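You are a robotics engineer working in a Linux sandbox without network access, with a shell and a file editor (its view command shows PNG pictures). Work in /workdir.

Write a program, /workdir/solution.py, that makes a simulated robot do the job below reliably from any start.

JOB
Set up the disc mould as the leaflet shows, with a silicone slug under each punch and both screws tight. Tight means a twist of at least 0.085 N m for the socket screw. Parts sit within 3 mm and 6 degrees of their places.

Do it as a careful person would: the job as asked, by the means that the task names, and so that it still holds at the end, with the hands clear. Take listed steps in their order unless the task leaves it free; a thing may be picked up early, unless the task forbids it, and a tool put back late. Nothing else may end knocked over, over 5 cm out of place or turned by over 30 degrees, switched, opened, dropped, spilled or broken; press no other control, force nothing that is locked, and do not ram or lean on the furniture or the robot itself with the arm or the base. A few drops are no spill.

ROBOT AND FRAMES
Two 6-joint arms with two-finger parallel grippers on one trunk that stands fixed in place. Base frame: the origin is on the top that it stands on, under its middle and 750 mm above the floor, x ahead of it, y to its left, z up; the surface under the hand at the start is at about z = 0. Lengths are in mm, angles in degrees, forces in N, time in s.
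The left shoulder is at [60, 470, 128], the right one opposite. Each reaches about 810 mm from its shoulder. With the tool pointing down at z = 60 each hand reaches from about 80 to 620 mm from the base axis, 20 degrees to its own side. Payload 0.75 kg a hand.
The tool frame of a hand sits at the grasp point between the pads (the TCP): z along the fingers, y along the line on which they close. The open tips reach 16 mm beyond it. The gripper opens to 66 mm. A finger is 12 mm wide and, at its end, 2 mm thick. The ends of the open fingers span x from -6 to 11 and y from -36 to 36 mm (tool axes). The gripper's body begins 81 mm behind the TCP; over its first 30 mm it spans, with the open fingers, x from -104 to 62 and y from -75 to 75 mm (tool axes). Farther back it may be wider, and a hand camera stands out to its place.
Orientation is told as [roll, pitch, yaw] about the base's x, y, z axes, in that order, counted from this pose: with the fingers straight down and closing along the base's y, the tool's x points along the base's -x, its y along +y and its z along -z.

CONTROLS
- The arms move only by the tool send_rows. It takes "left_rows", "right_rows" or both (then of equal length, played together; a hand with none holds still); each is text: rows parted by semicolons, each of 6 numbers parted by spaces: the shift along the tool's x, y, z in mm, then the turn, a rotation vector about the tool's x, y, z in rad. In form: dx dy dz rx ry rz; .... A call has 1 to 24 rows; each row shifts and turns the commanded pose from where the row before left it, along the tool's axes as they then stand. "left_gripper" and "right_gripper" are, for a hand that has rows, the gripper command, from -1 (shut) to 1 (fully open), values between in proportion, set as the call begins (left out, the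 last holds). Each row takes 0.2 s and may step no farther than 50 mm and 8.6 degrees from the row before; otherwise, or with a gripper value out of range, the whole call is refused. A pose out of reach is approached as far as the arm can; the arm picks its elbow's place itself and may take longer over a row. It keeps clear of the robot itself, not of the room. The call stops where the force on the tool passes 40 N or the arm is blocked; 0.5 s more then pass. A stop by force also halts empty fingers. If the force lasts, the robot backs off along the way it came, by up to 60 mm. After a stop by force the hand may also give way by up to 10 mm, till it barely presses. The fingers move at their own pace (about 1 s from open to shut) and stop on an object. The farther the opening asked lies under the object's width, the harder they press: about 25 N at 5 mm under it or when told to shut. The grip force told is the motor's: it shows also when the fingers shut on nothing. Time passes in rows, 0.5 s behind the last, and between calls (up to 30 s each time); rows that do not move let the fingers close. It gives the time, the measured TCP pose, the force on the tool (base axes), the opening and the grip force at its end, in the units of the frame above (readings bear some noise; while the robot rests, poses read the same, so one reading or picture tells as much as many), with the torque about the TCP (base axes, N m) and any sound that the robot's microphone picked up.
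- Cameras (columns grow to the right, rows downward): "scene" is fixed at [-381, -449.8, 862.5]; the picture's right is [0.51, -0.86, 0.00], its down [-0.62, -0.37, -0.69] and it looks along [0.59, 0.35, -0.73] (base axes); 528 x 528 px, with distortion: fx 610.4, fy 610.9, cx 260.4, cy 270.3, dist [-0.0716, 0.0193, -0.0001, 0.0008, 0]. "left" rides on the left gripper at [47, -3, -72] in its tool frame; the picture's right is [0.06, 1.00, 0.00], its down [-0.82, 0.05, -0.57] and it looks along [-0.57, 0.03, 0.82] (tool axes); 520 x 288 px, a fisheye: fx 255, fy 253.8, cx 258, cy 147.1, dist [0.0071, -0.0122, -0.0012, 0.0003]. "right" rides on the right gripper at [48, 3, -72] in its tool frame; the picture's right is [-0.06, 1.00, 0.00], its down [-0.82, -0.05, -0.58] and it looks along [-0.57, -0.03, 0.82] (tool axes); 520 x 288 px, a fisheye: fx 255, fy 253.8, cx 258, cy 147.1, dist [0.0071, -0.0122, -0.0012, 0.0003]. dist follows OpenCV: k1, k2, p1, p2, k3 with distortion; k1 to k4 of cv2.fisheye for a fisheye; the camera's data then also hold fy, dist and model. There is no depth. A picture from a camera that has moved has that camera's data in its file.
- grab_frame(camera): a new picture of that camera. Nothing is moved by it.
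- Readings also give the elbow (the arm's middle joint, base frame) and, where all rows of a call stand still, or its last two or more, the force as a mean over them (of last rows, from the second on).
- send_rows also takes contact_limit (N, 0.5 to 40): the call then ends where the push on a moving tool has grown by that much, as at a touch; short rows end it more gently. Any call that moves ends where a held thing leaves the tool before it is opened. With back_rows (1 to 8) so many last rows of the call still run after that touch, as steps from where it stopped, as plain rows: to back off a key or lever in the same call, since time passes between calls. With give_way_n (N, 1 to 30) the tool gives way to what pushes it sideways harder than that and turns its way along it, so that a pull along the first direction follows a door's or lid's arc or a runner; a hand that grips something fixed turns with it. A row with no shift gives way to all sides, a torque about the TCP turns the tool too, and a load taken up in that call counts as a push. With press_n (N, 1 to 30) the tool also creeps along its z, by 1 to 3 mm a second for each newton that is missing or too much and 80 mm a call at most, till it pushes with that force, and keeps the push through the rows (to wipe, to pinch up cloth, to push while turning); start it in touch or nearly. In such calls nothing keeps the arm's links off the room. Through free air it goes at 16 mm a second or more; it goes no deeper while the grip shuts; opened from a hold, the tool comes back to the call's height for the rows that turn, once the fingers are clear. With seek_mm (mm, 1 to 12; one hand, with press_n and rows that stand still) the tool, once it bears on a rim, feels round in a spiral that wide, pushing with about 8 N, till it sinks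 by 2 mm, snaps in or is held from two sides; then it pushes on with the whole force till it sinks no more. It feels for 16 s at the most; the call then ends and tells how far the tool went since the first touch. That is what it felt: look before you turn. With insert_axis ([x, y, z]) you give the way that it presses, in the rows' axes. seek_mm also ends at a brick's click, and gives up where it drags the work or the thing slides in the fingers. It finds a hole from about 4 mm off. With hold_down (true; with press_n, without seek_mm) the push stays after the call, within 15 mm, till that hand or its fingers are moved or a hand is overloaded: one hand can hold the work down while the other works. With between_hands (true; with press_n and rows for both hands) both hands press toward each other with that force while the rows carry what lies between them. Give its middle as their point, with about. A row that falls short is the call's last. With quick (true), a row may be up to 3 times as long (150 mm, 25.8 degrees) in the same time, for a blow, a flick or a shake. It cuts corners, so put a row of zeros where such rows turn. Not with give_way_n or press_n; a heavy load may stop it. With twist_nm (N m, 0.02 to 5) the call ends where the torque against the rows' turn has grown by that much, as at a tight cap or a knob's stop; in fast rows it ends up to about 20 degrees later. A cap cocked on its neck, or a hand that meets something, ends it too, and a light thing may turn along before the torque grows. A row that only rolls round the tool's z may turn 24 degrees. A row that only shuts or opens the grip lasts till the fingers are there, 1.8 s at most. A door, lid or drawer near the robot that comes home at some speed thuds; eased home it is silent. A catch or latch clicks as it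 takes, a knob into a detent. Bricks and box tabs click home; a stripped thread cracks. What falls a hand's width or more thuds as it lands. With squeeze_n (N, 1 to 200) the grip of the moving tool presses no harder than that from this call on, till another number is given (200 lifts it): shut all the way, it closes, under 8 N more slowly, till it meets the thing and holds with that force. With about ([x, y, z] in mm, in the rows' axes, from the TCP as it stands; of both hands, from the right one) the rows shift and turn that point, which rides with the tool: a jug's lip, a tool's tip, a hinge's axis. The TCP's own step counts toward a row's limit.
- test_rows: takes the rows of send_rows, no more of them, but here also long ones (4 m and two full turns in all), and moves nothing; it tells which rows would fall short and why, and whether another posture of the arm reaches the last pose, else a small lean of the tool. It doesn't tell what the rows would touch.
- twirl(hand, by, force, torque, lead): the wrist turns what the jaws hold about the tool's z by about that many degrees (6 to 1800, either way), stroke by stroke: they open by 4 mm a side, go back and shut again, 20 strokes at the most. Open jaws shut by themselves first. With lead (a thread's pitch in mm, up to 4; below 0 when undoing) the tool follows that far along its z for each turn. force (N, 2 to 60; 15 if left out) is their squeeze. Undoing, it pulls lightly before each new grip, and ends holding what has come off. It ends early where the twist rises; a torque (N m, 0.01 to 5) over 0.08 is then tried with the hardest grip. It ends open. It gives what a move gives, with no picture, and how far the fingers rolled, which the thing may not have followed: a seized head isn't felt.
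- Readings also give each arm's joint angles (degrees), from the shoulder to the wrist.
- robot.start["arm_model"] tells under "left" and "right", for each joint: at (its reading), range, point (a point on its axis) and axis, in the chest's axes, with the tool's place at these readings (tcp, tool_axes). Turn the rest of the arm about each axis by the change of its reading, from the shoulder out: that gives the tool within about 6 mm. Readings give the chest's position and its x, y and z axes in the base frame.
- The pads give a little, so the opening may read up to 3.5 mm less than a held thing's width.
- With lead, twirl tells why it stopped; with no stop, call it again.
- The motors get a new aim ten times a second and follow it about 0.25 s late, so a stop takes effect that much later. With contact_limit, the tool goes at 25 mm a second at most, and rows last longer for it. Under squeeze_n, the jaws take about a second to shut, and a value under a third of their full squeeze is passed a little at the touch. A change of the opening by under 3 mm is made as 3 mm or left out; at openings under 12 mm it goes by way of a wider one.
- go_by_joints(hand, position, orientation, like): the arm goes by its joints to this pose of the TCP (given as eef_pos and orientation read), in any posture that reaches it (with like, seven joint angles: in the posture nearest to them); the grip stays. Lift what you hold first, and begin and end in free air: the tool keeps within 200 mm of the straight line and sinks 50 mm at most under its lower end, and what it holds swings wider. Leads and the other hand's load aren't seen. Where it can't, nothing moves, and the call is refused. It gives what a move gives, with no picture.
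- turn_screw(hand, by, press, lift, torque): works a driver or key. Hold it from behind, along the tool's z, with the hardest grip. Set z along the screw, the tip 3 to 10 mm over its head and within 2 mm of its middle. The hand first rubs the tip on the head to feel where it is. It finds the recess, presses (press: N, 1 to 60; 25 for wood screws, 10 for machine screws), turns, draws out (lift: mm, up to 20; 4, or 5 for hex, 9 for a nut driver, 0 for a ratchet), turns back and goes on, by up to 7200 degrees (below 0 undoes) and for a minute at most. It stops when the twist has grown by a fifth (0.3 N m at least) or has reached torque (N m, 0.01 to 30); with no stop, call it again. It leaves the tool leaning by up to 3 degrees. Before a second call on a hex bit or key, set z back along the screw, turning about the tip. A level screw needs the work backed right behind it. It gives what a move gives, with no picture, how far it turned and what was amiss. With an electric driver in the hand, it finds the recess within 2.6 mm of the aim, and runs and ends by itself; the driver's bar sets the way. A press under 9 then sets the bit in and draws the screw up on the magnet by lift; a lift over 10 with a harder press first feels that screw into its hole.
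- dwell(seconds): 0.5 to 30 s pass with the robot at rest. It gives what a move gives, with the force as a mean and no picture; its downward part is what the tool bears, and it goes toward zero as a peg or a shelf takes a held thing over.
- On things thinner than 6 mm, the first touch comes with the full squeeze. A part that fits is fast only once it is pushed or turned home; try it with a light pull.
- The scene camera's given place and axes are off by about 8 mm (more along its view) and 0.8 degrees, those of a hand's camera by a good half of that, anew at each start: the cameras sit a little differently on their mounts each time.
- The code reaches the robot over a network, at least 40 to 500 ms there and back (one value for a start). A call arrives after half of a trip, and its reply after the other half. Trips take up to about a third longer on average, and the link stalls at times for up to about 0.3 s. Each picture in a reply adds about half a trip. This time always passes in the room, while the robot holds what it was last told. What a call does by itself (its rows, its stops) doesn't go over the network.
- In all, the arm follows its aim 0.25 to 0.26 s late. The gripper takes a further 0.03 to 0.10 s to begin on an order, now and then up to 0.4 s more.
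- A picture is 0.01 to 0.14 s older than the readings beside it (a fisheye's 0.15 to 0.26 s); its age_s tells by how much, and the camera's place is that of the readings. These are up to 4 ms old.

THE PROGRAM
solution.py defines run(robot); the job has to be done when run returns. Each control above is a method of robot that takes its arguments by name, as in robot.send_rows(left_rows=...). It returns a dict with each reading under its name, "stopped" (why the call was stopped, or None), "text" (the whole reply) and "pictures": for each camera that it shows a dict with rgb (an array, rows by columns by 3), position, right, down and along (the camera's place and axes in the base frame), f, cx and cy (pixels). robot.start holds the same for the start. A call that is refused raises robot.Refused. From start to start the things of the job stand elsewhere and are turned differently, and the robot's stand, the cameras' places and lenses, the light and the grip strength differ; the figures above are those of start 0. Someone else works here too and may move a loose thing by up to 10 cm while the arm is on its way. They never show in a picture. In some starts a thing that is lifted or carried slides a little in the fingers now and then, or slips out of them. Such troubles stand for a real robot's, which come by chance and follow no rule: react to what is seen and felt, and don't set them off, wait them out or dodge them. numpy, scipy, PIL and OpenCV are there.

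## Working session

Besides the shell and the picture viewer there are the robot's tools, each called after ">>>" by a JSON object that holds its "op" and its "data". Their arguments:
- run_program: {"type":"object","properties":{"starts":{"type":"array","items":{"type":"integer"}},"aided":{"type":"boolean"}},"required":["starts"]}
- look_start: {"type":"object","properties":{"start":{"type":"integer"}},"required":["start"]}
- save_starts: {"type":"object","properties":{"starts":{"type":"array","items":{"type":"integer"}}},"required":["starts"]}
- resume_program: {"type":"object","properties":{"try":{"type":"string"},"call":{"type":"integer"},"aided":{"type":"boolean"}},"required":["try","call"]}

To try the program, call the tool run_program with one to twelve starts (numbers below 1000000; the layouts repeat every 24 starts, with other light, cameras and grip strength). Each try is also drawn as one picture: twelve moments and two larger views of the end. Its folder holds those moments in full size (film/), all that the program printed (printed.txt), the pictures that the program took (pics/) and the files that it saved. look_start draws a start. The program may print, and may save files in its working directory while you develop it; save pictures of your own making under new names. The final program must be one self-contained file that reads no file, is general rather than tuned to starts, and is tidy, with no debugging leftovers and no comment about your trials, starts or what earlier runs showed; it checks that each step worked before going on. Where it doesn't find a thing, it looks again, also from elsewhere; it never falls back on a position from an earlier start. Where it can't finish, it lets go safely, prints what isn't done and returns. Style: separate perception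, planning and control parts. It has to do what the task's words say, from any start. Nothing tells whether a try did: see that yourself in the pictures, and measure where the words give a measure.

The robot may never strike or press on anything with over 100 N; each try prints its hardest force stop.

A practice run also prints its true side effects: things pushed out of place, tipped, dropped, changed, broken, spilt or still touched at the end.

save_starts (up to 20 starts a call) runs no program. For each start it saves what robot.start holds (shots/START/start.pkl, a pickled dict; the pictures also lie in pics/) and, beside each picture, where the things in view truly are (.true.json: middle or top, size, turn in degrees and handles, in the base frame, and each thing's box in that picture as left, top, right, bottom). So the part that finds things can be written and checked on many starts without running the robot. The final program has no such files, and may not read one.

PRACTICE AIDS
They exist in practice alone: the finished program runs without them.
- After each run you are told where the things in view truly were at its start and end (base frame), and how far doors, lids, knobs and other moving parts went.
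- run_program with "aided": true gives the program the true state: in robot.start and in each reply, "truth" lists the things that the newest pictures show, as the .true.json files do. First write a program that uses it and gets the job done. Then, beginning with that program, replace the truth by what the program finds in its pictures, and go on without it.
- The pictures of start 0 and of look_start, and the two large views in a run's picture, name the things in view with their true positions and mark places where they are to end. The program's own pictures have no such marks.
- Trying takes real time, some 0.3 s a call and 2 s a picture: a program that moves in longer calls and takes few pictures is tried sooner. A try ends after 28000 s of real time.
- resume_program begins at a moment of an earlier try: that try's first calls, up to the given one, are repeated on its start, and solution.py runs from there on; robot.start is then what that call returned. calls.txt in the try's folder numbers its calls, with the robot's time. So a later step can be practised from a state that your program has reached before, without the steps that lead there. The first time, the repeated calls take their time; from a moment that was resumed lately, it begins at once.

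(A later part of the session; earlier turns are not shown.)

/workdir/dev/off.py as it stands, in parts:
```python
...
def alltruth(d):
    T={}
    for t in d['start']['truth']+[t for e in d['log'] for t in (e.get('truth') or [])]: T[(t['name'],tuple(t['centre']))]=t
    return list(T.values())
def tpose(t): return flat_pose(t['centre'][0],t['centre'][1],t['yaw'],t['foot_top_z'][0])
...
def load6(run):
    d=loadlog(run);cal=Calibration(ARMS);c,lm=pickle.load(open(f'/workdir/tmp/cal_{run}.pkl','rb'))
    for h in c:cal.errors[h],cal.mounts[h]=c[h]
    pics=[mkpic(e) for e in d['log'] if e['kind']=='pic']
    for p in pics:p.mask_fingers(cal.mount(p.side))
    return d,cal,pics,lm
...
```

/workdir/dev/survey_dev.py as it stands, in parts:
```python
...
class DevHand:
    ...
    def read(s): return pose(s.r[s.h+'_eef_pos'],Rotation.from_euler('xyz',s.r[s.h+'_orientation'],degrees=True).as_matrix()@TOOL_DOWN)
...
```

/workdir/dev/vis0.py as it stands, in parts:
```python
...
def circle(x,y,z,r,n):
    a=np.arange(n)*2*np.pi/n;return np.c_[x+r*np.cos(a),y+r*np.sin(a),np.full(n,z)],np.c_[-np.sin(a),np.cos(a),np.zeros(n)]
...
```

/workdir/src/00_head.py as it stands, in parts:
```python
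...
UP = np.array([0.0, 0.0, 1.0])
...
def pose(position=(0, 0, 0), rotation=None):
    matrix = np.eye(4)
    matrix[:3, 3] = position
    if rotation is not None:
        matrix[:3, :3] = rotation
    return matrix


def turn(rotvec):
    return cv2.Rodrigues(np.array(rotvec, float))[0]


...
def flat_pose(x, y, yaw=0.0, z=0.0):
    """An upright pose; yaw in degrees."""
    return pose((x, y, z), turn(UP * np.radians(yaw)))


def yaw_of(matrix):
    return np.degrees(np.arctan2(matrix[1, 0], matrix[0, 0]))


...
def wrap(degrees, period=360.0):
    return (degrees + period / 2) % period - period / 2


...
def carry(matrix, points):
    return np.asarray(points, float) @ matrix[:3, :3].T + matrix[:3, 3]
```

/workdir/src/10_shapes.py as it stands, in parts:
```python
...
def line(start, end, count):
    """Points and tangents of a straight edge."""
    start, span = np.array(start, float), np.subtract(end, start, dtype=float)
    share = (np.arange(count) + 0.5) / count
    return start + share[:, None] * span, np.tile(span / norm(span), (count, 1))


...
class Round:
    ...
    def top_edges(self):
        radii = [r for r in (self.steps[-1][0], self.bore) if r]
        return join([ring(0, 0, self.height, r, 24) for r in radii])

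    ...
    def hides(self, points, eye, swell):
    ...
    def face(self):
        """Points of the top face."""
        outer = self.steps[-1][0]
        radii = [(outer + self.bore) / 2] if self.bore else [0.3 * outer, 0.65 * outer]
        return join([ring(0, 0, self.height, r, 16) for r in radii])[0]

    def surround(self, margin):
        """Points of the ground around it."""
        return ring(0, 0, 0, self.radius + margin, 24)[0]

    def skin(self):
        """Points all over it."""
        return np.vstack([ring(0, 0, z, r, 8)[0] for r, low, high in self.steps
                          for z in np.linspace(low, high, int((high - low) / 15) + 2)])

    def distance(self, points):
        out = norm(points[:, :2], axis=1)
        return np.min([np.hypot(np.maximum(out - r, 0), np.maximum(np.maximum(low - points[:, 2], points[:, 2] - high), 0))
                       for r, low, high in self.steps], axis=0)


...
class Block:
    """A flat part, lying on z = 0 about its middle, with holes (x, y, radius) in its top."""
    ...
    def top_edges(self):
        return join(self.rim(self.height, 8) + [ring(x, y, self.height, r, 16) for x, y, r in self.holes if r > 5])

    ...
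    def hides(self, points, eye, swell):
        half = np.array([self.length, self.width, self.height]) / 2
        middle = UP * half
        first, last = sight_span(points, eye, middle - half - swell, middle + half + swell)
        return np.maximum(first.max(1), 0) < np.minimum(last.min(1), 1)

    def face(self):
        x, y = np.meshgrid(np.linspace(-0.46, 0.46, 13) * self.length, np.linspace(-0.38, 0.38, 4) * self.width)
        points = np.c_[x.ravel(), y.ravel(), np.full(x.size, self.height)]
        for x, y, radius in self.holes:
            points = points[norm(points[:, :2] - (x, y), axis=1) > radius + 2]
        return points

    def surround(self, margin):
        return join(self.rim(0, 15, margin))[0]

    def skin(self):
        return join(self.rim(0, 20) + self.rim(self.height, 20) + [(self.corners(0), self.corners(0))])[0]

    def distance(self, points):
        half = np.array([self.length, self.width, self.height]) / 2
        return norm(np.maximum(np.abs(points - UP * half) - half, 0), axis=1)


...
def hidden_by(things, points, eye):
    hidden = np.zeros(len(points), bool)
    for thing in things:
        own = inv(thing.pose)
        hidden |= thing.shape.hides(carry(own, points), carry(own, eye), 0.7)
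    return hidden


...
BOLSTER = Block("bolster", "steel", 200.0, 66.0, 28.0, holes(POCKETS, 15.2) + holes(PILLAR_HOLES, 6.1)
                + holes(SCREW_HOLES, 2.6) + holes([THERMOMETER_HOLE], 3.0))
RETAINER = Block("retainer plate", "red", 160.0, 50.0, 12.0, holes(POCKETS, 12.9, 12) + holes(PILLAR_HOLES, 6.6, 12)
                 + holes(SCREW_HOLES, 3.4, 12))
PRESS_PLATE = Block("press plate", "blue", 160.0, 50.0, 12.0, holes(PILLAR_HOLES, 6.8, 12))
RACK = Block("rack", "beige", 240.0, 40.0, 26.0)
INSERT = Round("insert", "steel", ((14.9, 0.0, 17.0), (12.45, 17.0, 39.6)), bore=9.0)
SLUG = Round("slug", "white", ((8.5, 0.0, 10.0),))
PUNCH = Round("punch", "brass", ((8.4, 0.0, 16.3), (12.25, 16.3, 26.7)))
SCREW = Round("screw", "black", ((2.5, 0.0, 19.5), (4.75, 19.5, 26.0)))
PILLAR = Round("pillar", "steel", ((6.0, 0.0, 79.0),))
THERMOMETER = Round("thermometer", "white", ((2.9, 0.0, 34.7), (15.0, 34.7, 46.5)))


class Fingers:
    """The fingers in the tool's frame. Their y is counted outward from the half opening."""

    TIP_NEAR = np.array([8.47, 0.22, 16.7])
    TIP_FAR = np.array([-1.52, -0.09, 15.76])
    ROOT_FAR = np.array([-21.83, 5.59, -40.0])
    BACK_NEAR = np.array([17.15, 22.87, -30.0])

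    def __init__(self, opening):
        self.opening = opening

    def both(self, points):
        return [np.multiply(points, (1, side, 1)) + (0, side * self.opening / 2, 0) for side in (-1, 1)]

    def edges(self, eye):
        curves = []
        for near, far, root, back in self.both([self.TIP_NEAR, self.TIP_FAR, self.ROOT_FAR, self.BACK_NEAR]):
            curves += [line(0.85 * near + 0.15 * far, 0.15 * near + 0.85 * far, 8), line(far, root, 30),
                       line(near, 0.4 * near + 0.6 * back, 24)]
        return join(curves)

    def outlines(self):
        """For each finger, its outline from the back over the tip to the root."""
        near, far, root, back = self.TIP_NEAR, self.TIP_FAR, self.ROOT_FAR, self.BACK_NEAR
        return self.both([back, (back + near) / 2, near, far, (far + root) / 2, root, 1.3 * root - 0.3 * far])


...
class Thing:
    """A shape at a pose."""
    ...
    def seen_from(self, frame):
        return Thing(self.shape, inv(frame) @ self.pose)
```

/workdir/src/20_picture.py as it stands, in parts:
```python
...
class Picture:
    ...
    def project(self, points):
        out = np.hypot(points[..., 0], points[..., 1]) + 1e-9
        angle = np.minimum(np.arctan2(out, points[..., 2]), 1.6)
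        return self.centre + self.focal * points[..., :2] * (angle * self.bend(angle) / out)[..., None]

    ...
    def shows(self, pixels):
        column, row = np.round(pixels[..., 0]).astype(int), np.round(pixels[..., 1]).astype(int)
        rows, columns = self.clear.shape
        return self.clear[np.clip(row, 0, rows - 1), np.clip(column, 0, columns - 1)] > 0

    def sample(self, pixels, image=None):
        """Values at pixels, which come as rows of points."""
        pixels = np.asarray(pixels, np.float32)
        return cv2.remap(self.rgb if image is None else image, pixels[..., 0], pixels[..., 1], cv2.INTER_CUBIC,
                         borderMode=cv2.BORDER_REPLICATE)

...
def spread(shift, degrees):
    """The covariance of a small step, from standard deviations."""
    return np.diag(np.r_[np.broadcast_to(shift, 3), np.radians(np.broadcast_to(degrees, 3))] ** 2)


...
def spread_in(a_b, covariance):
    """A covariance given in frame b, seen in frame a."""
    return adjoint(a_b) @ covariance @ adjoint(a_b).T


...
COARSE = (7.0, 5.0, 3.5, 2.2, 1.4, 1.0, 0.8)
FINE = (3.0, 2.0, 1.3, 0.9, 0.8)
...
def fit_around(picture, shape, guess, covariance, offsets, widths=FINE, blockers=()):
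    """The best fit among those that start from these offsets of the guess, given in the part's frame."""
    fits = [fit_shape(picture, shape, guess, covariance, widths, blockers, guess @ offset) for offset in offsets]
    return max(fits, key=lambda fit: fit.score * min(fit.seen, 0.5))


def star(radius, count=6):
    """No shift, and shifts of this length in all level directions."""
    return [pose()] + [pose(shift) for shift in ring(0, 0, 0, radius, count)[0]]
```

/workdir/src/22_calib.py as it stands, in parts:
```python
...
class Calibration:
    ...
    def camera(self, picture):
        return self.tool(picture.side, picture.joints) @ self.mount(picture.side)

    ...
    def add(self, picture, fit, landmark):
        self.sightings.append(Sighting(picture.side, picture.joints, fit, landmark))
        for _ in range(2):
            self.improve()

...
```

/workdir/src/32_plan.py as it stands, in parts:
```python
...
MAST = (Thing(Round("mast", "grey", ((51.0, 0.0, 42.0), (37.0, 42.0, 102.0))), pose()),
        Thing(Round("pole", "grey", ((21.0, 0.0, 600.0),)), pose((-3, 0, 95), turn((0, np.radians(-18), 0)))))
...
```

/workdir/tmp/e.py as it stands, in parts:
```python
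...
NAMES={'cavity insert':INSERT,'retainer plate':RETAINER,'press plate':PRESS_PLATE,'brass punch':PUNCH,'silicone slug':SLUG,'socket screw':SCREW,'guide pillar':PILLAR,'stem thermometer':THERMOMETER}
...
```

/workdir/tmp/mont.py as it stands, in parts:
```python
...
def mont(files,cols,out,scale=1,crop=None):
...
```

```bash
cd /workdir && cat > src/24_find.py <<'E'


# ======================================================================================================
# Perception: finding things anywhere in a picture
# ======================================================================================================

BENCH_LOW, BENCH_HIGH = np.array([-130.0, -560.0]), np.array([520.0, 560.0])


def tints(rgb):
    """Red against green, blue against green (both logarithmic), and green."""
    logs = np.log(np.maximum(rgb, 0) + 8)
    return logs[..., 0] - logs[..., 1], logs[..., 2] - logs[..., 1], rgb[..., 1]


def has_colour(rgb, colour):
    red, blue, green = tints(rgb)
    neutral = (np.abs(red) < 0.13) & (np.abs(blue) < 0.16)
    return {"mat": (red < -0.09) & (blue < 0.1),
            "steel": neutral & (green > 45),
            "white": neutral & (green > 115),
            "red": red > 0.3,
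            "blue": (red < -0.25) & (blue > 0.08),
            "brass": (red > -0.06) & ((blue < -0.25) | (green > 235)),
            "beige": (red > -0.06) & (red < 0.3) & (blue < 0.0) & (green > 70),
            "black": (np.abs(red) < 0.25) & (np.abs(blue) < 0.3)}[colour]


class Overhead:
    """A picture redrawn as a map of one level over the bench. Rows run along x and columns along y."""

    def __init__(self, picture, camera, level, cell):
        reach = 1.7 * (camera[2, 3] - level)
        low, high = np.maximum(camera[:2, 3] - reach, BENCH_LOW), np.minimum(camera[:2, 3] + reach, BENCH_HIGH)
        x, y = np.meshgrid(*[np.arange(a, max(b, a + 20), cell) for a, b in zip(low, high)], indexing="ij")
        self.cell, self.points = cell, np.dstack([x, y, np.full(x.shape, level)])
        pixels = picture.project(carry(inv(camera), self.points))
        self.rgb = picture.sample(pixels)
        self.valid = picture.shows(pixels) & (norm(self.points[..., :2] - camera[:2, 3], axis=2) < reach)

    def edge_field(self, blur):
        """Edges as vectors of doubled angle and of length up to one, so that light and dark may be either way."""
        along_x, along_y = (cv2.Sobel(self.rgb, -1, *order, scale=0.125) for order in ((0, 1), (1, 0)))
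        xx, xy, yy = ((a * b).sum(2) for a, b in ((along_x, along_x), (along_x, along_y), (along_y, along_y)))
        weight = cv2.erode(self.valid.astype(np.float32), np.ones((3, 3))) / (xx + yy + 6.0 ** 2)
        return [cv2.GaussianBlur(part * weight, (0, 0), blur) for part in (xx - yy, 2 * xy)]

    def matches(self, shape, count, blur=0.7):
        """The upright poses at which the edges of the shape's top match best."""
        field_parts, valid = self.edge_field(blur), self.valid.astype(np.float32)
        points, tangents = shape.top_edges()
        half = int(norm(points[:, :2], axis=1).max() / self.cell) + 2
        best, best_yaw = np.zeros(valid.shape, np.float32), np.zeros(valid.shape)
        for yaw in np.arange(0.0, 360.0 if shape is BOLSTER else 180.0, 4.0) if isinstance(shape, Block) else [0.0]:
            cells = np.round(carry(flat_pose(0, 0, yaw), points)[:, :2] / self.cell).astype(int) + half
            doubled = 2 * (np.arctan2(tangents[:, 1], tangents[:, 0]) + np.radians(yaw + 90))
            sums = []
            for image, weights in zip([*field_parts, valid], (np.cos(doubled), np.sin(doubled), 1.0)):
                kernel = np.zeros((2 * half + 1, 2 * half + 1), np.float32)
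                np.add.at(kernel, tuple(cells.T), weights)
                sums.append(cv2.filter2D(image, -1, kernel / len(points), borderType=cv2.BORDER_CONSTANT))
            score = (sums[0] + sums[1]) / np.maximum(sums[2], 0.7)
            best, best_yaw = np.maximum(best, score), np.where(score > best, yaw, best_yaw)
        peaks = np.argwhere((best > 0.22) & (best == cv2.dilate(best, np.ones((7, 7)))))
        peaks = sorted(map(tuple, peaks), key=lambda peak: -best[peak])[:count]
        return [flat_pose(*self.points[peak][:2], best_yaw[peak], self.points[peak][2] - shape.height) for peak in peaks]


def colour_share(picture, points, colour, blockers=()):
    """The share of these points, given in the camera's frame, that show a colour; None if too few are in sight."""
    pixels = picture.project(points)
    seen = picture.shows(pixels) & ~hidden_by(blockers, points, np.zeros(3))
    return has_colour(picture.sample(pixels[seen][None]), colour).mean() if seen.sum() > 5 else None


def looks_like(picture, shape, camera_part, blockers):
    """Whether the top has the shape's colour, with the mat around it."""
    own = colour_share(picture, carry(camera_part, shape.face()), shape.colour, blockers)
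    around = colour_share(picture, carry(camera_part, shape.surround(9)), "mat", [*blockers, Thing(shape, camera_part)])
    return own is not None and own > 0.55 and (around is None or around > 0.45)


def find_loose(picture, camera, shape, others, rough=False):
    """Fits of all things of one shape that stand on the mat, the best first. Rough is for an uncalibrated arm."""
    flat = isinstance(shape, Block)
    cell = 2.5 if flat else float(np.clip((camera[2, 3] - shape.height) / 220, 0.7, 1.3))
    blockers, found = [other.seen_from(camera) for other in others], []
    for guess in Overhead(picture, camera, shape.height, cell).matches(shape, 5 if flat else 14):
        taken = others + [Thing(shape, camera @ fit.pose) for fit in found]
        if any(thing.shape.distance(carry(inv(thing.pose), guess[None, :3, 3] + 5 * UP))[0] < 7 for thing in taken):
            continue
        guess = inv(camera) @ guess
        if not looks_like(picture, shape, guess, blockers):
            continue
        covariance = spread_in(inv(guess), spread(9, 3)) if rough else spread((3, 3, 1.5), (0.4, 0.4, 3))
        starts = [pose(), flat_pose(0, 0, 180)] if shape is BOLSTER else [pose()]
        fit = max((fit_around(picture, shape, guess @ start, covariance, star(4, 4) if rough else [pose()],
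                              COARSE if flat else FINE, blockers) for start in starts), key=lambda fit: fit.score)
        if fit.score > (0.72 if flat else 0.58) and fit.seen > 0.5 and looks_like(picture, shape, fit.pose, blockers):
            found.append(fit)
    return sorted(found, key=lambda fit: -fit.score)


def paper_rim(picture, camera, others):
    """Points of the bench at which, going ahead, the mat gives way to paper."""
    view = Overhead(picture, camera, 0.0, 3.0)
    paper, mat = (has_colour(view.rgb, colour) & view.valid for colour in ("white", "mat"))
    paper |= has_colour(view.rgb, "beige") & (view.rgb[..., 1] > 170) & view.valid
    rim = np.roll(paper, -1, 0) & paper & ~np.roll(paper, 1, 0) & (np.roll(mat, 2, 0) | np.roll(mat, 4, 0))
    points = view.points[rim & (view.points[..., 0] > 180)]
    for thing in others:
        own = inv(thing.pose)
        points = points[~thing.shape.hides(carry(own, points), carry(own, camera[:3, 3]), 9.0)]
    return points


def fit_leaflet(rim):
    """The leaflet on its stand, which leans back from the longest straight part of the rim; None if there is none."""
    best = (25, None, None)
    for yaw in np.arange(-50.0, 50.0, 1.5):
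        points = carry(flat_pose(0, 0, -yaw), rim)
        counts = np.convolve(np.bincount(np.clip(points[:, 0] / 3, 0, 400).astype(int), minlength=4), np.ones(4), "same")
        if counts.max() > best[0]:
            best = (counts.max(), yaw, points[np.abs(points[:, 0] - 3 * counts.argmax()) < 8])
    _, yaw, points = best
    if yaw is None:
        return None
    first, last = np.percentile(points[:, 1], (1, 99))
    width = max(last - first, 2 * LEAFLET_WIDTH - (last - first)) + 30
    foot = flat_pose(0, 0, yaw) @ pose((np.median(points[:, 0]), (first + last) / 2, 0))
    return Thing(Block("leaflet", "white", 80.0, width, LEAFLET_HEIGHT),
                 foot @ pose(rotation=turn((0, np.radians(LEAFLET_LEAN), 0))) @ pose((40, 0, 0)))
E
python - <<'E'
s=open('/workdir/src/10_shapes.py').read()
s=s.replace('''

class Fingers:''','''KEY_STAND = Block("key's stand", "beige", 60.0, 45.0, 18.0)
RACK_SLOTS = ((SCREW, -99.5, 13.0), (SCREW, -57.5, 13.0), (PILLAR, -10.0, 4.0), (PILLAR, 40.0, 4.0),
              (THERMOMETER, 98.0, 4.0))
LEAFLET_WIDTH, LEAFLET_HEIGHT, LEAFLET_LEAN = 400.0, 300.0, 22.0


class Fingers:''',1)
s=s.replace('34.7, 46.5)))KEY','34.7, 46.5)))\nKEY')
open('/workdir/src/10_shapes.py','w').write(s)
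E
grep -n -A7 '^THERMOMETER =' src/10_shapes.py
cat > dev/t2.py <<'E'
from dev.cover import *
ims=[]
for n in (0,2,6,10,12,15,19,22):
    d,cal,pics,lm=load6(f'006_start{n}');T=alltruth(d);W=[Thing(NAMES[t['name']],tpose(t)) for t in T if t['name'] in NAMES]
    th=[t for t in W if t.shape is THERMOMETER][0];W.append(Thing(RACK,th.pose@pose((-98,0,-4))))
    hits={id(t):0 for t in W};false=[];t0=time.time();rim=[]
    for k,p in enumerate(pics):
        C=cal.camera(p);others=list(MAST)
        for sh in (BOLSTER,RACK,RETAINER,PRESS_PLATE,KEY_STAND,INSERT,PUNCH,SLUG):
            for f in find_loose(p,C,sh,others):
                X=C@f.pose;m=[t for t in W if t.shape is sh and norm(t.place-X[:3,3])<18 and (sh is not BOLSTER or abs(wrap(yaw_of(X)-yaw_of(t.pose)))<10)]
                if m:hits[id(m[0])]+=1
                else:false.append((k,sh.name,X[:2,3].round().tolist(),round(yaw_of(X)),round(float(f.score),2)))
                others.append(Thing(sh,X))
                if sh is RACK:
                    if yaw_of(X)>0:X=X@flat_pose(0,0,180)
                    others+=[Thing(s,X@pose((x,0,z))) for s,x,z in RACK_SLOTS]
        rim.append(paper_rim(p,C,W))
    rim=np.vstack(rim);L=fit_leaflet(rim)
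    print(n,'%.1fs'%((time.time()-t0)/len(pics)),[(t.shape.name[:4],hits[id(t)]) for t in W if t.shape not in(SCREW,PILLAR,THERMOMETER)]);print('   false',false)
    im=np.zeros((330,560,3),np.uint8);uv=lambda q:(int((560-q[1])/2),int((520-q[0])/2))
    for q in rim:cv2.circle(im,uv(q),0,(255,255,255))
    if L:
        a,b=carry(L.pose,[(-40,L.shape.width/2,0),(-40,-L.shape.width/2,0)]);cv2.line(im,uv(a+(15,0,0)),uv(b+(15,0,0)),(0,0,255));print('   leaflet',a.round(),b.round(),yaw_of(L.pose))
    for t in W:
        for q in carry(t.pose,t.shape.skin()):cv2.circle(im,uv(q),0,(0,200,0))
    ims.append(im)
mont(ims,3,'tmp/a.png')
E
python dev/t2.py
```

```text
193:THERMOMETER = Round("thermometer", "white", ((2.9, 0.0, 34.7), (15.0, 34.7, 46.5)))
194-KEY_STAND = Block("key's stand", "beige", 60.0, 45.0, 18.0)
195-RACK_SLOTS = ((SCREW, -99.5, 13.0), (SCREW, -57.5, 13.0), (PILLAR, -10.0, 4.0), (PILLAR, 40.0, 4.0),
196-              (THERMOMETER, 98.0, 4.0))
197-LEAFLET_WIDTH, LEAFLET_HEIGHT, LEAFLET_LEAN = 400.0, 300.0, 22.0
198-
199-
200-class Fingers:
0 2.5s [('bols', 11), ('inse', 6), ('slug', 3), ('punc', 5), ('inse', 3), ('slug', 3), ('punc', 3), ('slug', 3), ('punc', 3), ('reta', 1), ('pres', 6), ('inse', 3), ('rack', 2)]
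   false [(10, "key's stand", [26.0, -191.0], 97, 0.85), (12, 'rack', [254.0, -358.0], 92, 0.9), (12, "key's stand", [-80.0, -386.0], -1, 0.81), (12, "key's stand", [32.0, -191.0], 96, 0.77), (12, 'slug', [322.0, -399.0], 0, 0.75), (12, 'slug', [319.0, -334.0], 0, 0.69), (13, 'bolster', [192.0, -15.0], 126, 0.72), (13, "key's stand", [259.0, -239.0], 91, 0.77), (14, "key's stand", [250.0, -238.0], 92, 0.78), (14, 'slug', [37.0, -169.0], 0, 0.6), (17, 'rack', [250.0, -220.0], 92, 0.76), (18, 'slug', [368.0, -45.0], 0, 0.62)]
   leaflet [378.  74.   0.] [ 316. -367.    0.] -8.0
2 2.5s [('bols', 6), ('inse', 4), ('slug', 7), ('punc', 3), ('inse', 4), ('slug', 3), ('punc', 4), ('inse', 2), ('slug', 3), ('punc', 3), ('reta', 2), ('pres', 7), ('rack', 1)]
   false [(0, 'punch', [134.0, 299.0], 0, 0.61), (2, 'rack', [472.0, 444.0], 87, 0.75), (6, "key's stand", [19.0, -235.0], 121, 0.84), (8, "key's stand", [23.0, -237.0], 123, 0.87), (8, "key's stand", [-69.0, -86.0], 0, 0.75), (10, 'rack', [306.0, -402.0], 104, 0.75), (10, "key's stand", [23.0, -245.0], 123, 0.74), (12, 'rack', [281.0, -305.0], 103, 0.9), (12, "key's stand", [21.0, -243.0], 123, 0.74), (12, 'slug', [376.0, -403.0], 0, 0.73), (12, 'slug', [362.0, -340.0], 0, 0.67), (13, "key's stand", [274.0, -246.0], 102, 0.75)]
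   leaflet [380. 224.   0.] [ 411. -218.    0.] 4.000000000000001
6 2.4s [('bols', 12), ('inse', 6), ('slug', 9), ('punc', 9), ('inse', 2), ('slug', 3), ('punc', 5), ('inse', 3), ('slug', 3), ('punc', 4), ('reta', 6), ('pres', 7), ('rack', 5)]
   false [(9, 'bolster', [145.0, -21.0], 103, 0.85), (11, "key's stand", [32.0, -309.0], 108, 0.86), (12, "key's stand", [-77.0, -386.0], 0, 0.81), (12, "key's stand", [32.0, -310.0], 107, 0.76), (13, "key's stand", [342.0, -209.0], 88, 0.85), (16, "key's stand", [342.0, -209.0], 89, 0.9)]
   leaflet [431. 162.   0.] [ 381. -275.    0.] -6.5
10 2.6s [('bols', 10), ('inse', 10), ('slug', 5), ('punc', 7), ('inse', 3), ('slug', 7), ('punc', 4), ('inse', 3), ('slug', 3), ('punc', 2), ('reta', 7), ('pres', 7), ('rack', 3)]
   false [(2, 'slug', [84.0, 38.0], 0, 0.6), (4, 'rack', [344.0, 38.0], 87, 0.76), (10, "key's stand", [61.0, -303.0], 87, 0.91), (11, "key's stand", [61.0, -305.0], 87, 0.78), (12, "key's stand", [-77.0, -381.0], 0, 0.75), (12, 'slug', [363.0, -414.0], 0, 0.79), (12, 'slug', [362.0, -347.0], 0, 0.76), (13, "key's stand", [340.0, -162.0], 86, 0.73), (15, 'rack', [354.0, 46.0], 87, 0.75)]
   leaflet [348. 168.   0.] [ 333. -266.    0.] -1.9999999999999996
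12 2.8s [('bols', 10), ('inse', 2), ('slug', 8), ('punc', 9), ('inse', 5), ('slug', 2), ('punc', 6), ('inse', 1), ('slug', 4), ('punc', 4), ('reta', 3), ('pres', 5), ('rack', 6)]
   false [(4, "key's stand", [286.0, -71.0], 85, 0.81), (5, "key's stand", [137.0, 31.0], 76, 0.79), (10, "key's stand", [-30.0, -221.0], 100, 0.88), (10, 'slug', [83.0, -107.0], 0, 0.59), (11, "key's stand", [-32.0, -219.0], 100, 0.84), (12, "key's stand", [-34.0, -219.0], 100, 0.9), (13, 'rack', [270.0, -182.0], 85, 0.92), (16, 'rack', [279.0, -76.0], 85, 0.84)]
   leaflet [382. 129.   0.] [ 332. -314.    0.] -6.5
15 2.8s [('bols', 11), ('inse', 6), ('slug', 6), ('punc', 7), ('inse', 2), ('slug', 4), ('punc', 4), ('inse', 3), ('slug', 3), ('punc', 3), ('reta', 3), ('pres', 6), ('rack', 4)]
   false [(0, "key's stand", [-107.0, 37.0], 89, 0.73), (2, "key's stand", [432.0, 404.0], 84, 0.78), (5, "key's stand", [373.0, 177.0], 74, 0.84), (6, 'rack', [223.0, -204.0], 96, 0.84), (7, "key's stand", [225.0, -153.0], 97, 0.77), (11, "key's stand", [-5.0, -294.0], 115, 0.86), (11, "key's stand", [352.0, -145.0], -3, 0.83), (12, "key's stand", [-4.0, -293.0], 115, 0.83), (12, 'slug', [290.0, -272.0], 0, 0.66), (13, "key's stand", [339.0, -128.0], 88, 0.74), (17, 'rack', [220.0, -187.0], 96, 0.73), (19, "key's stand", [225.0, -136.0], 96, 0.89)]
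   leaflet [356. 273.   0.] [ 329. -167.    0.] -3.5000000000000004
19 2.6s [('bols', 12), ('inse', 3), ('slug', 9), ('punc', 6), ('inse', 5), ('slug', 6), ('punc', 3), ('inse', 2), ('slug', 3), ('punc', 3), ('reta', 6), ('pres', 6), ('rack', 3)]
   false [(8, "key's stand", [16.0, -180.0], 69, 0.84), (9, 'bolster', [156.0, -16.0], 106, 0.89), (10, 'rack', [266.0, -193.0], 102, 0.73), (10, "key's stand", [19.0, -181.0], 69, 0.88), (12, "key's stand", [17.0, -183.0], 69, 0.78), (14, "key's stand", [275.0, -242.0], 103, 0.83), (15, "key's stand", [273.0, -239.0], 102, 0.82)]
   leaflet [416. 279.   0.] [ 400. -162.    0.] -1.9999999999999996
22 2.7s [('bols', 15), ('inse', 8), ('slug', 7), ('punc', 8), ('inse', 2), ('slug', 4), ('punc', 4), ('inse', 3), ('slug', 3), ('punc', 3), ('reta', 7), ('pres', 6), ('rack', 4)]
   false [(0, "key's stand", [-69.0, 51.0], 0, 0.85), (0, 'slug', [59.0, 75.0], 0, 0.82), (0, 'slug', [75.0, 103.0], 0, 0.76), (3, 'slug', [2.0, 183.0], 0, 0.6), (10, "key's stand", [29.0, -300.0], 95, 0.92), (11, "key's stand", [30.0, -298.0], 94, 0.83), (12, "key's stand", [-78.0, -385.0], 0, 0.8), (12, "key's stand", [31.0, -296.0], 94, 0.73), (13, "key's stand", [322.0, -211.0], 96, 0.74), (14, 'rack', [314.0, -252.0], 96, 0.91), (15, "key's stand", [412.0, 7.0], 96, 0.74), (16, "key's stand", [321.0, -210.0], 97, 0.75)]
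   leaflet [387. 251.   0.] [ 418. -194.    0.] 4.000000000000001
```

View /workdir/tmp/a.png

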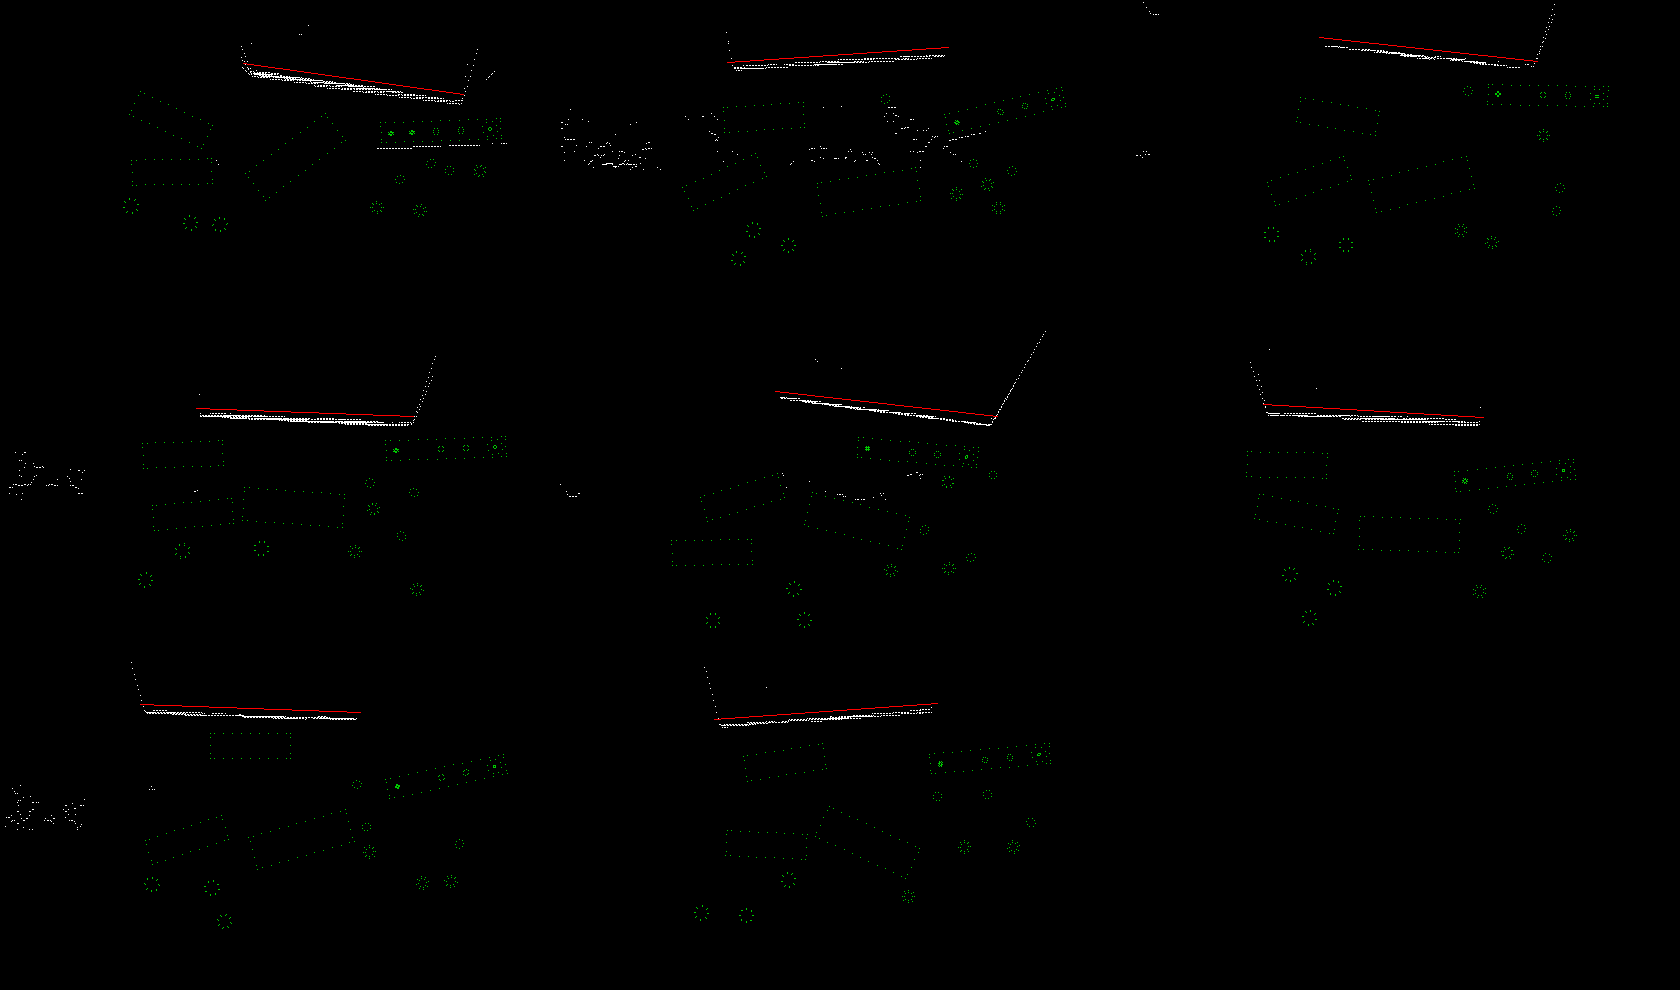

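```bash
cd /workdir
tail -12 runs/012_start0/notes.txt | cut -c1-600; echo; cat runs/013_start0/notes.txt | cut -c1-260; echo; cat runs/014_start0/notes.txt | cut -c1-220; echo; cat runs/015_start0/notes.txt | cut -c1-420
```

```text
 mould 0.69 0.32 [-0.17 -0.21  0.11] target 0.90 0.29 [-0.43 -0.94  0.1 ]
 now [  3.02  -0.63 -12.18   0.06  -4.14   0.03]
[([148.0, 26.0, 39.0], 0)]
0.9794043509998638 [-0.08 -0.96  0.16  0.    0.    0.  ] 99
None  [('stopped', None), ('clock', 415.3), ('fingers rolled', 500.0), ('strokes', 7)] [   0.83    0.26   -1.98    0.17    0.32 -137.08] 66.0 [1.9 4.9 1.2]
[{'name': 'socket screw', 'centre': [148.0, 26.0, 39.0], 'size': [10.0, 10.0, 26.0], 'yaw': -74.0, 'tilt': 0, 'foot_top_z': [26.0, 52.0]}]
the grip shut on nothing  [('stopped', 'the grip shut on nothing'), ('clock', 496.4), ('fingers rolled', 370.0), ('strokes', 3)] [-4.72  5.41 -7.81  0.19  0.84 -5.48] 40.5 [-3.   0.8  3.9]
[{'name': 'socket screw', 'centre': [148.0, 26.0, 39.0], 'size': [10.0, 10.0, 26.0], 'yaw': -74.0, 'tilt': 0, 'foot_top_z': [26.0, 52.0]}]
the jaws are shut, and hold nothing  [('stopped', 'the jaws are shut, and hold nothing'), ('clock', 499.1), ('fingers rolled', 0.0), ('strokes', 0)] [-4.96  4.93 -7.7   0.02  0.91 -6.66] 40.1 [-3.6 -2.1  0.7]
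[{'name': 'socket screw', 'centre': [148.0, 26.0, 39.0], 'size': [10.0, 10.0, 26.0], 'yaw': -74.0, 'tilt': 0, 'foot_top_z': [26.0, 52.0]}]
the jaws are shut, and hold nothing  [('stopped', 'the jaws are shut, and hold nothing'), ('clock', 501.8), ('fingers rolled', 0.0), ('strokes', 0)] [-5.08  4.93 -7.61 -0.14  0.89 -6.95] 39.8 [-4.4 -4.1  0.7]
[{'name': 'socket screw', 'centre': [148.0, 26.0, 39.0], 'size': [10.0, 10.0, 26.0], 'yaw': -74.0, 'tilt': 0, 'foot_top_z': [26.0, 52.0]}]

 loc screw 0.64 1.00 [-0.07 -0.1  -0.16]
0 0.8 8.8 [-0.01 -0.04  0.   -0.07] [0.38 0.5  0.68 0.46] [8.8 8.8 8.8 8.8] [0.11 0.1  0.  ] []
1 1.4 8.8 [-0.04 -0.06  0.   -0.03] [0.53 0.58 0.61 0.37] [8.5 8.5 8.5 8.5] [ 0.07  0.36 -0.17] []
2 0.6 8.5 [-0.02 -0.04  0.04 -0.08] [0.34 0.46 0.28 0.38] [8.5 8.5 8.5 8.5] [-0.57  1.02 -0.04] []
3 0.7 8.5 [-0.01 -0.07 -0.05 -0.  ] [0.7  0.45 0.79 0.5 ] [8.5 8.5 8.5 8.5] [-0.14  0.63  0.22] []
4 0.8 8.5 [-0.01 -0.05 -0.01 -0.07] [0.57 0.42 0.7  0.56] [8.5 8.5 8.5 8.5] [-0.57  0.76 -0.76] []
5 1.2 8.5 [ 0.01 -0.04 -0.03  0.04] [0.85 0.59 0.84 0.59] [8.5 8.5 8.5 8.5] [-0.58  0.53 -1.33] []
6 0.5 8.5 [-0.03 -0.07 -0.05 -0.  ] [0.32 0.82 0.84 0.4 ] [8.5 8.5 8.5 8.5] [-0.5   0.92 -0.6 ] []
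7 0.7 8.5 [ 0.   -0.05 -0.05 -0.  ] [0.84 0.87 1.   0.64] [8.5 8.5 8.5 8.5] [-0.41  0.25 -0.71] []
8 0.6 8.5 [-0.09 -0.06 -0.03  0.04] [0.89 0.72 0.69 0.61] [8.5 8.5 8.5 8.5] [-0.78  0.55 -0.16] []
9 0.7 7.8 [-0.11 -0.02 -0.01 -0.02] [1.57 0.9  0.91 0.75] [7.8 7.8 7.8 7.8] [ 0.26 -0.71  1.41] []
10 0.4 8.5 [-0.01 -0.04 -0.04 -0.02] [0.73 0.7  0.88 0.63] [8.2 7.8 7.8 7.8] [ 1.13 -1.95  1.41] []
11 0.7 8.5 [-0.02 -0.1  -0.04 -0.09] [1.09 1.13 1.05 1.3 ] [8.5 8.5 8.5 8.5] [ 0.57 -1.37  0.12] []
[{'name': 'socket screw', 'centre': [148.0, 25.0, 39.0], 'size': [10.0, 10.0, 26.0], 'yaw': -74.0, 'tilt': 0, 'foot_top_z': [26.0, 52.0]}]

 loc screw 0.73 1.00 [-0.11  0.01 -0.24]
right 0.05 8.5 8.8 turned 63.027116395226685 0.09004126748522104 stopped in row 16 (right hand): the torque grew by the amount asked; the commanded pose is now the measured one 41.414123380614356
right 0.07 8.5 8.8 turned 11.286744883683284 0.05972284837527495 stopped in row 4 (right hand): the torque grew by the amount asked; the commanded pose is now the measured one 41.747739949821984
right 0.085 7.8 7.8 turned 58.33341274174035 0.00020787788617987848 stopped in row 17 (right hand): the torque grew by the amount asked; the commanded pose is now the measured one 43.36891418478635
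right 0.1 8.5 8.8 turned 89.05026445938248 -0.020508315489356756 None 41.314310264816086
right 0.12 8.5 8.8 turned 89.01565871876613 -0.049783390958942214 None 41.37162758087981
right 0.14 8.5 8.8 turned 89.37286864744468 -0.07189209481078555 None 41.956876388468096
right 0.17 8.5 8.8 turned 88.74341048444376 -0.1095669848639181 None 41.3325908698742
right 0.2 8.5 8.8 turned 89.38443094035426 -0.05010822354361106 None 42.09828541438731
right 0.1 8.5 8.8 turned 89.08776179129072 -0.09032509903782866 None 42.326628424167026
right 0.12 8.5 8.8 turned 88.76610985106498 -0.15997954473606452 None 41.79697052206369
[([148.0, 25.0, 39.0], -74.0), ([249.0, -68.0, 33.0], -160.0)]
 loc screw 0.61 1.00 [-0.02 -0.79  0.25]
left 0.03 8.8 8.5 turned -89.9905304340173 -0.021248866194144126 None 46.93879471497359
left 0.04 8.8 8.8 turned -89.26617620610074 -0.11916305024702144 None 47.29271347371426
left 0.05 8.8 8.5 turned -89.3627248072852 -0.0005087027825617397 None 46.44184862908175
left 0.06 8.8 8.8 turned -89.77020815367544 -0.07062475008168116 None 46.54315441024936
left 0.07 8.8 7.8 turned -89.57182635566775 -0.04972084108740993 None 47.80067063748452
left 0.085 8.8 8.8 turned -89.51097314232643 -0.010465204923255587 None 46.416986611398144
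[([148.0, 26.0, 37.0], 101.0), ([249.0, -68.0, 33.0], -160.0)]

 loc screw 0.74 1.00 [-0.28  0.13 -0.14]
open 18 [ 0.29  0.37 -0.11  0.34  0.32 -0.12  0.15  0.16  0.55  0.28  0.55  0.29  0.38  0.26  0.4   0.09  0.32  0.11  0.27  0.2 ] [-0.03  0.04 -0.04 -0.02  0.06 -0.01  0.02  0.01 -0.04 -0.01 -0.04 -0.03  0.01  0.03 -0.06 -0.    0.02  0.03 -0.    0.02] [ 0.25 -0.  ]
 rest [0.15 0.12 0.15 0.16 0.18 0.13 0.14 0.12] [0.02 0.01 0.05 0.02 0.02 0.   0.03 0.  ] [0.14 0.02]
open 0 [0.79 0.88 0.9  0.67 0.77 0.69 0.6  0.18 0.23 0.46 0.38 0.29 0.36 1.04 0.82 0.84 0.84 1.01 0.8  0.89] [-0.14 -0.19 -0.14 -0.13 -0.1  -0.03 -0.03 -0.08 -0.06 -0.06 -0.02 -0.03 -0.08 -0.14 -0.07 -0.12 -0.11 -0.11 -0.12 -0.06] [ 0.65 -0.08]
 rest [0.63 0.63 0.53 0.53 0.53 0.53 0.53 0.53] [-0.08 -0.09 -0.07 -0.08 -0.05 -0.05 -0.08 -0.09] [ 0.55 -0.07]
[([148.0, 25.0, 39.0], -74.0), ([249.0, -68.0, 33.0], -153.0)]
gap 49.6
 plate [0.86 0.86 0.86 0.86 0.86 0.86 0.85 0.85] [ 0.85 -0.18]
 plate [1.85 1.85 1.85 1.85 1.85 1.85 1.85 1.85] [ 1.85 -0.36]
 plate [-1.47 -1.47 -1.47 -1.48 -1.38 -1.38 -1.38 -1.38] [-1.42  0.19]
 plate [-2.32 -2.22 -2.22 -2.23 -2.23 -2.23 -2.23 -2.07] [-2.22  0.27]
 plate [0.19 0.19 0.19 0.19 0.19 0.19 0.19 0.19] [ 0.19 -0.01]
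[]
[]
[]
```

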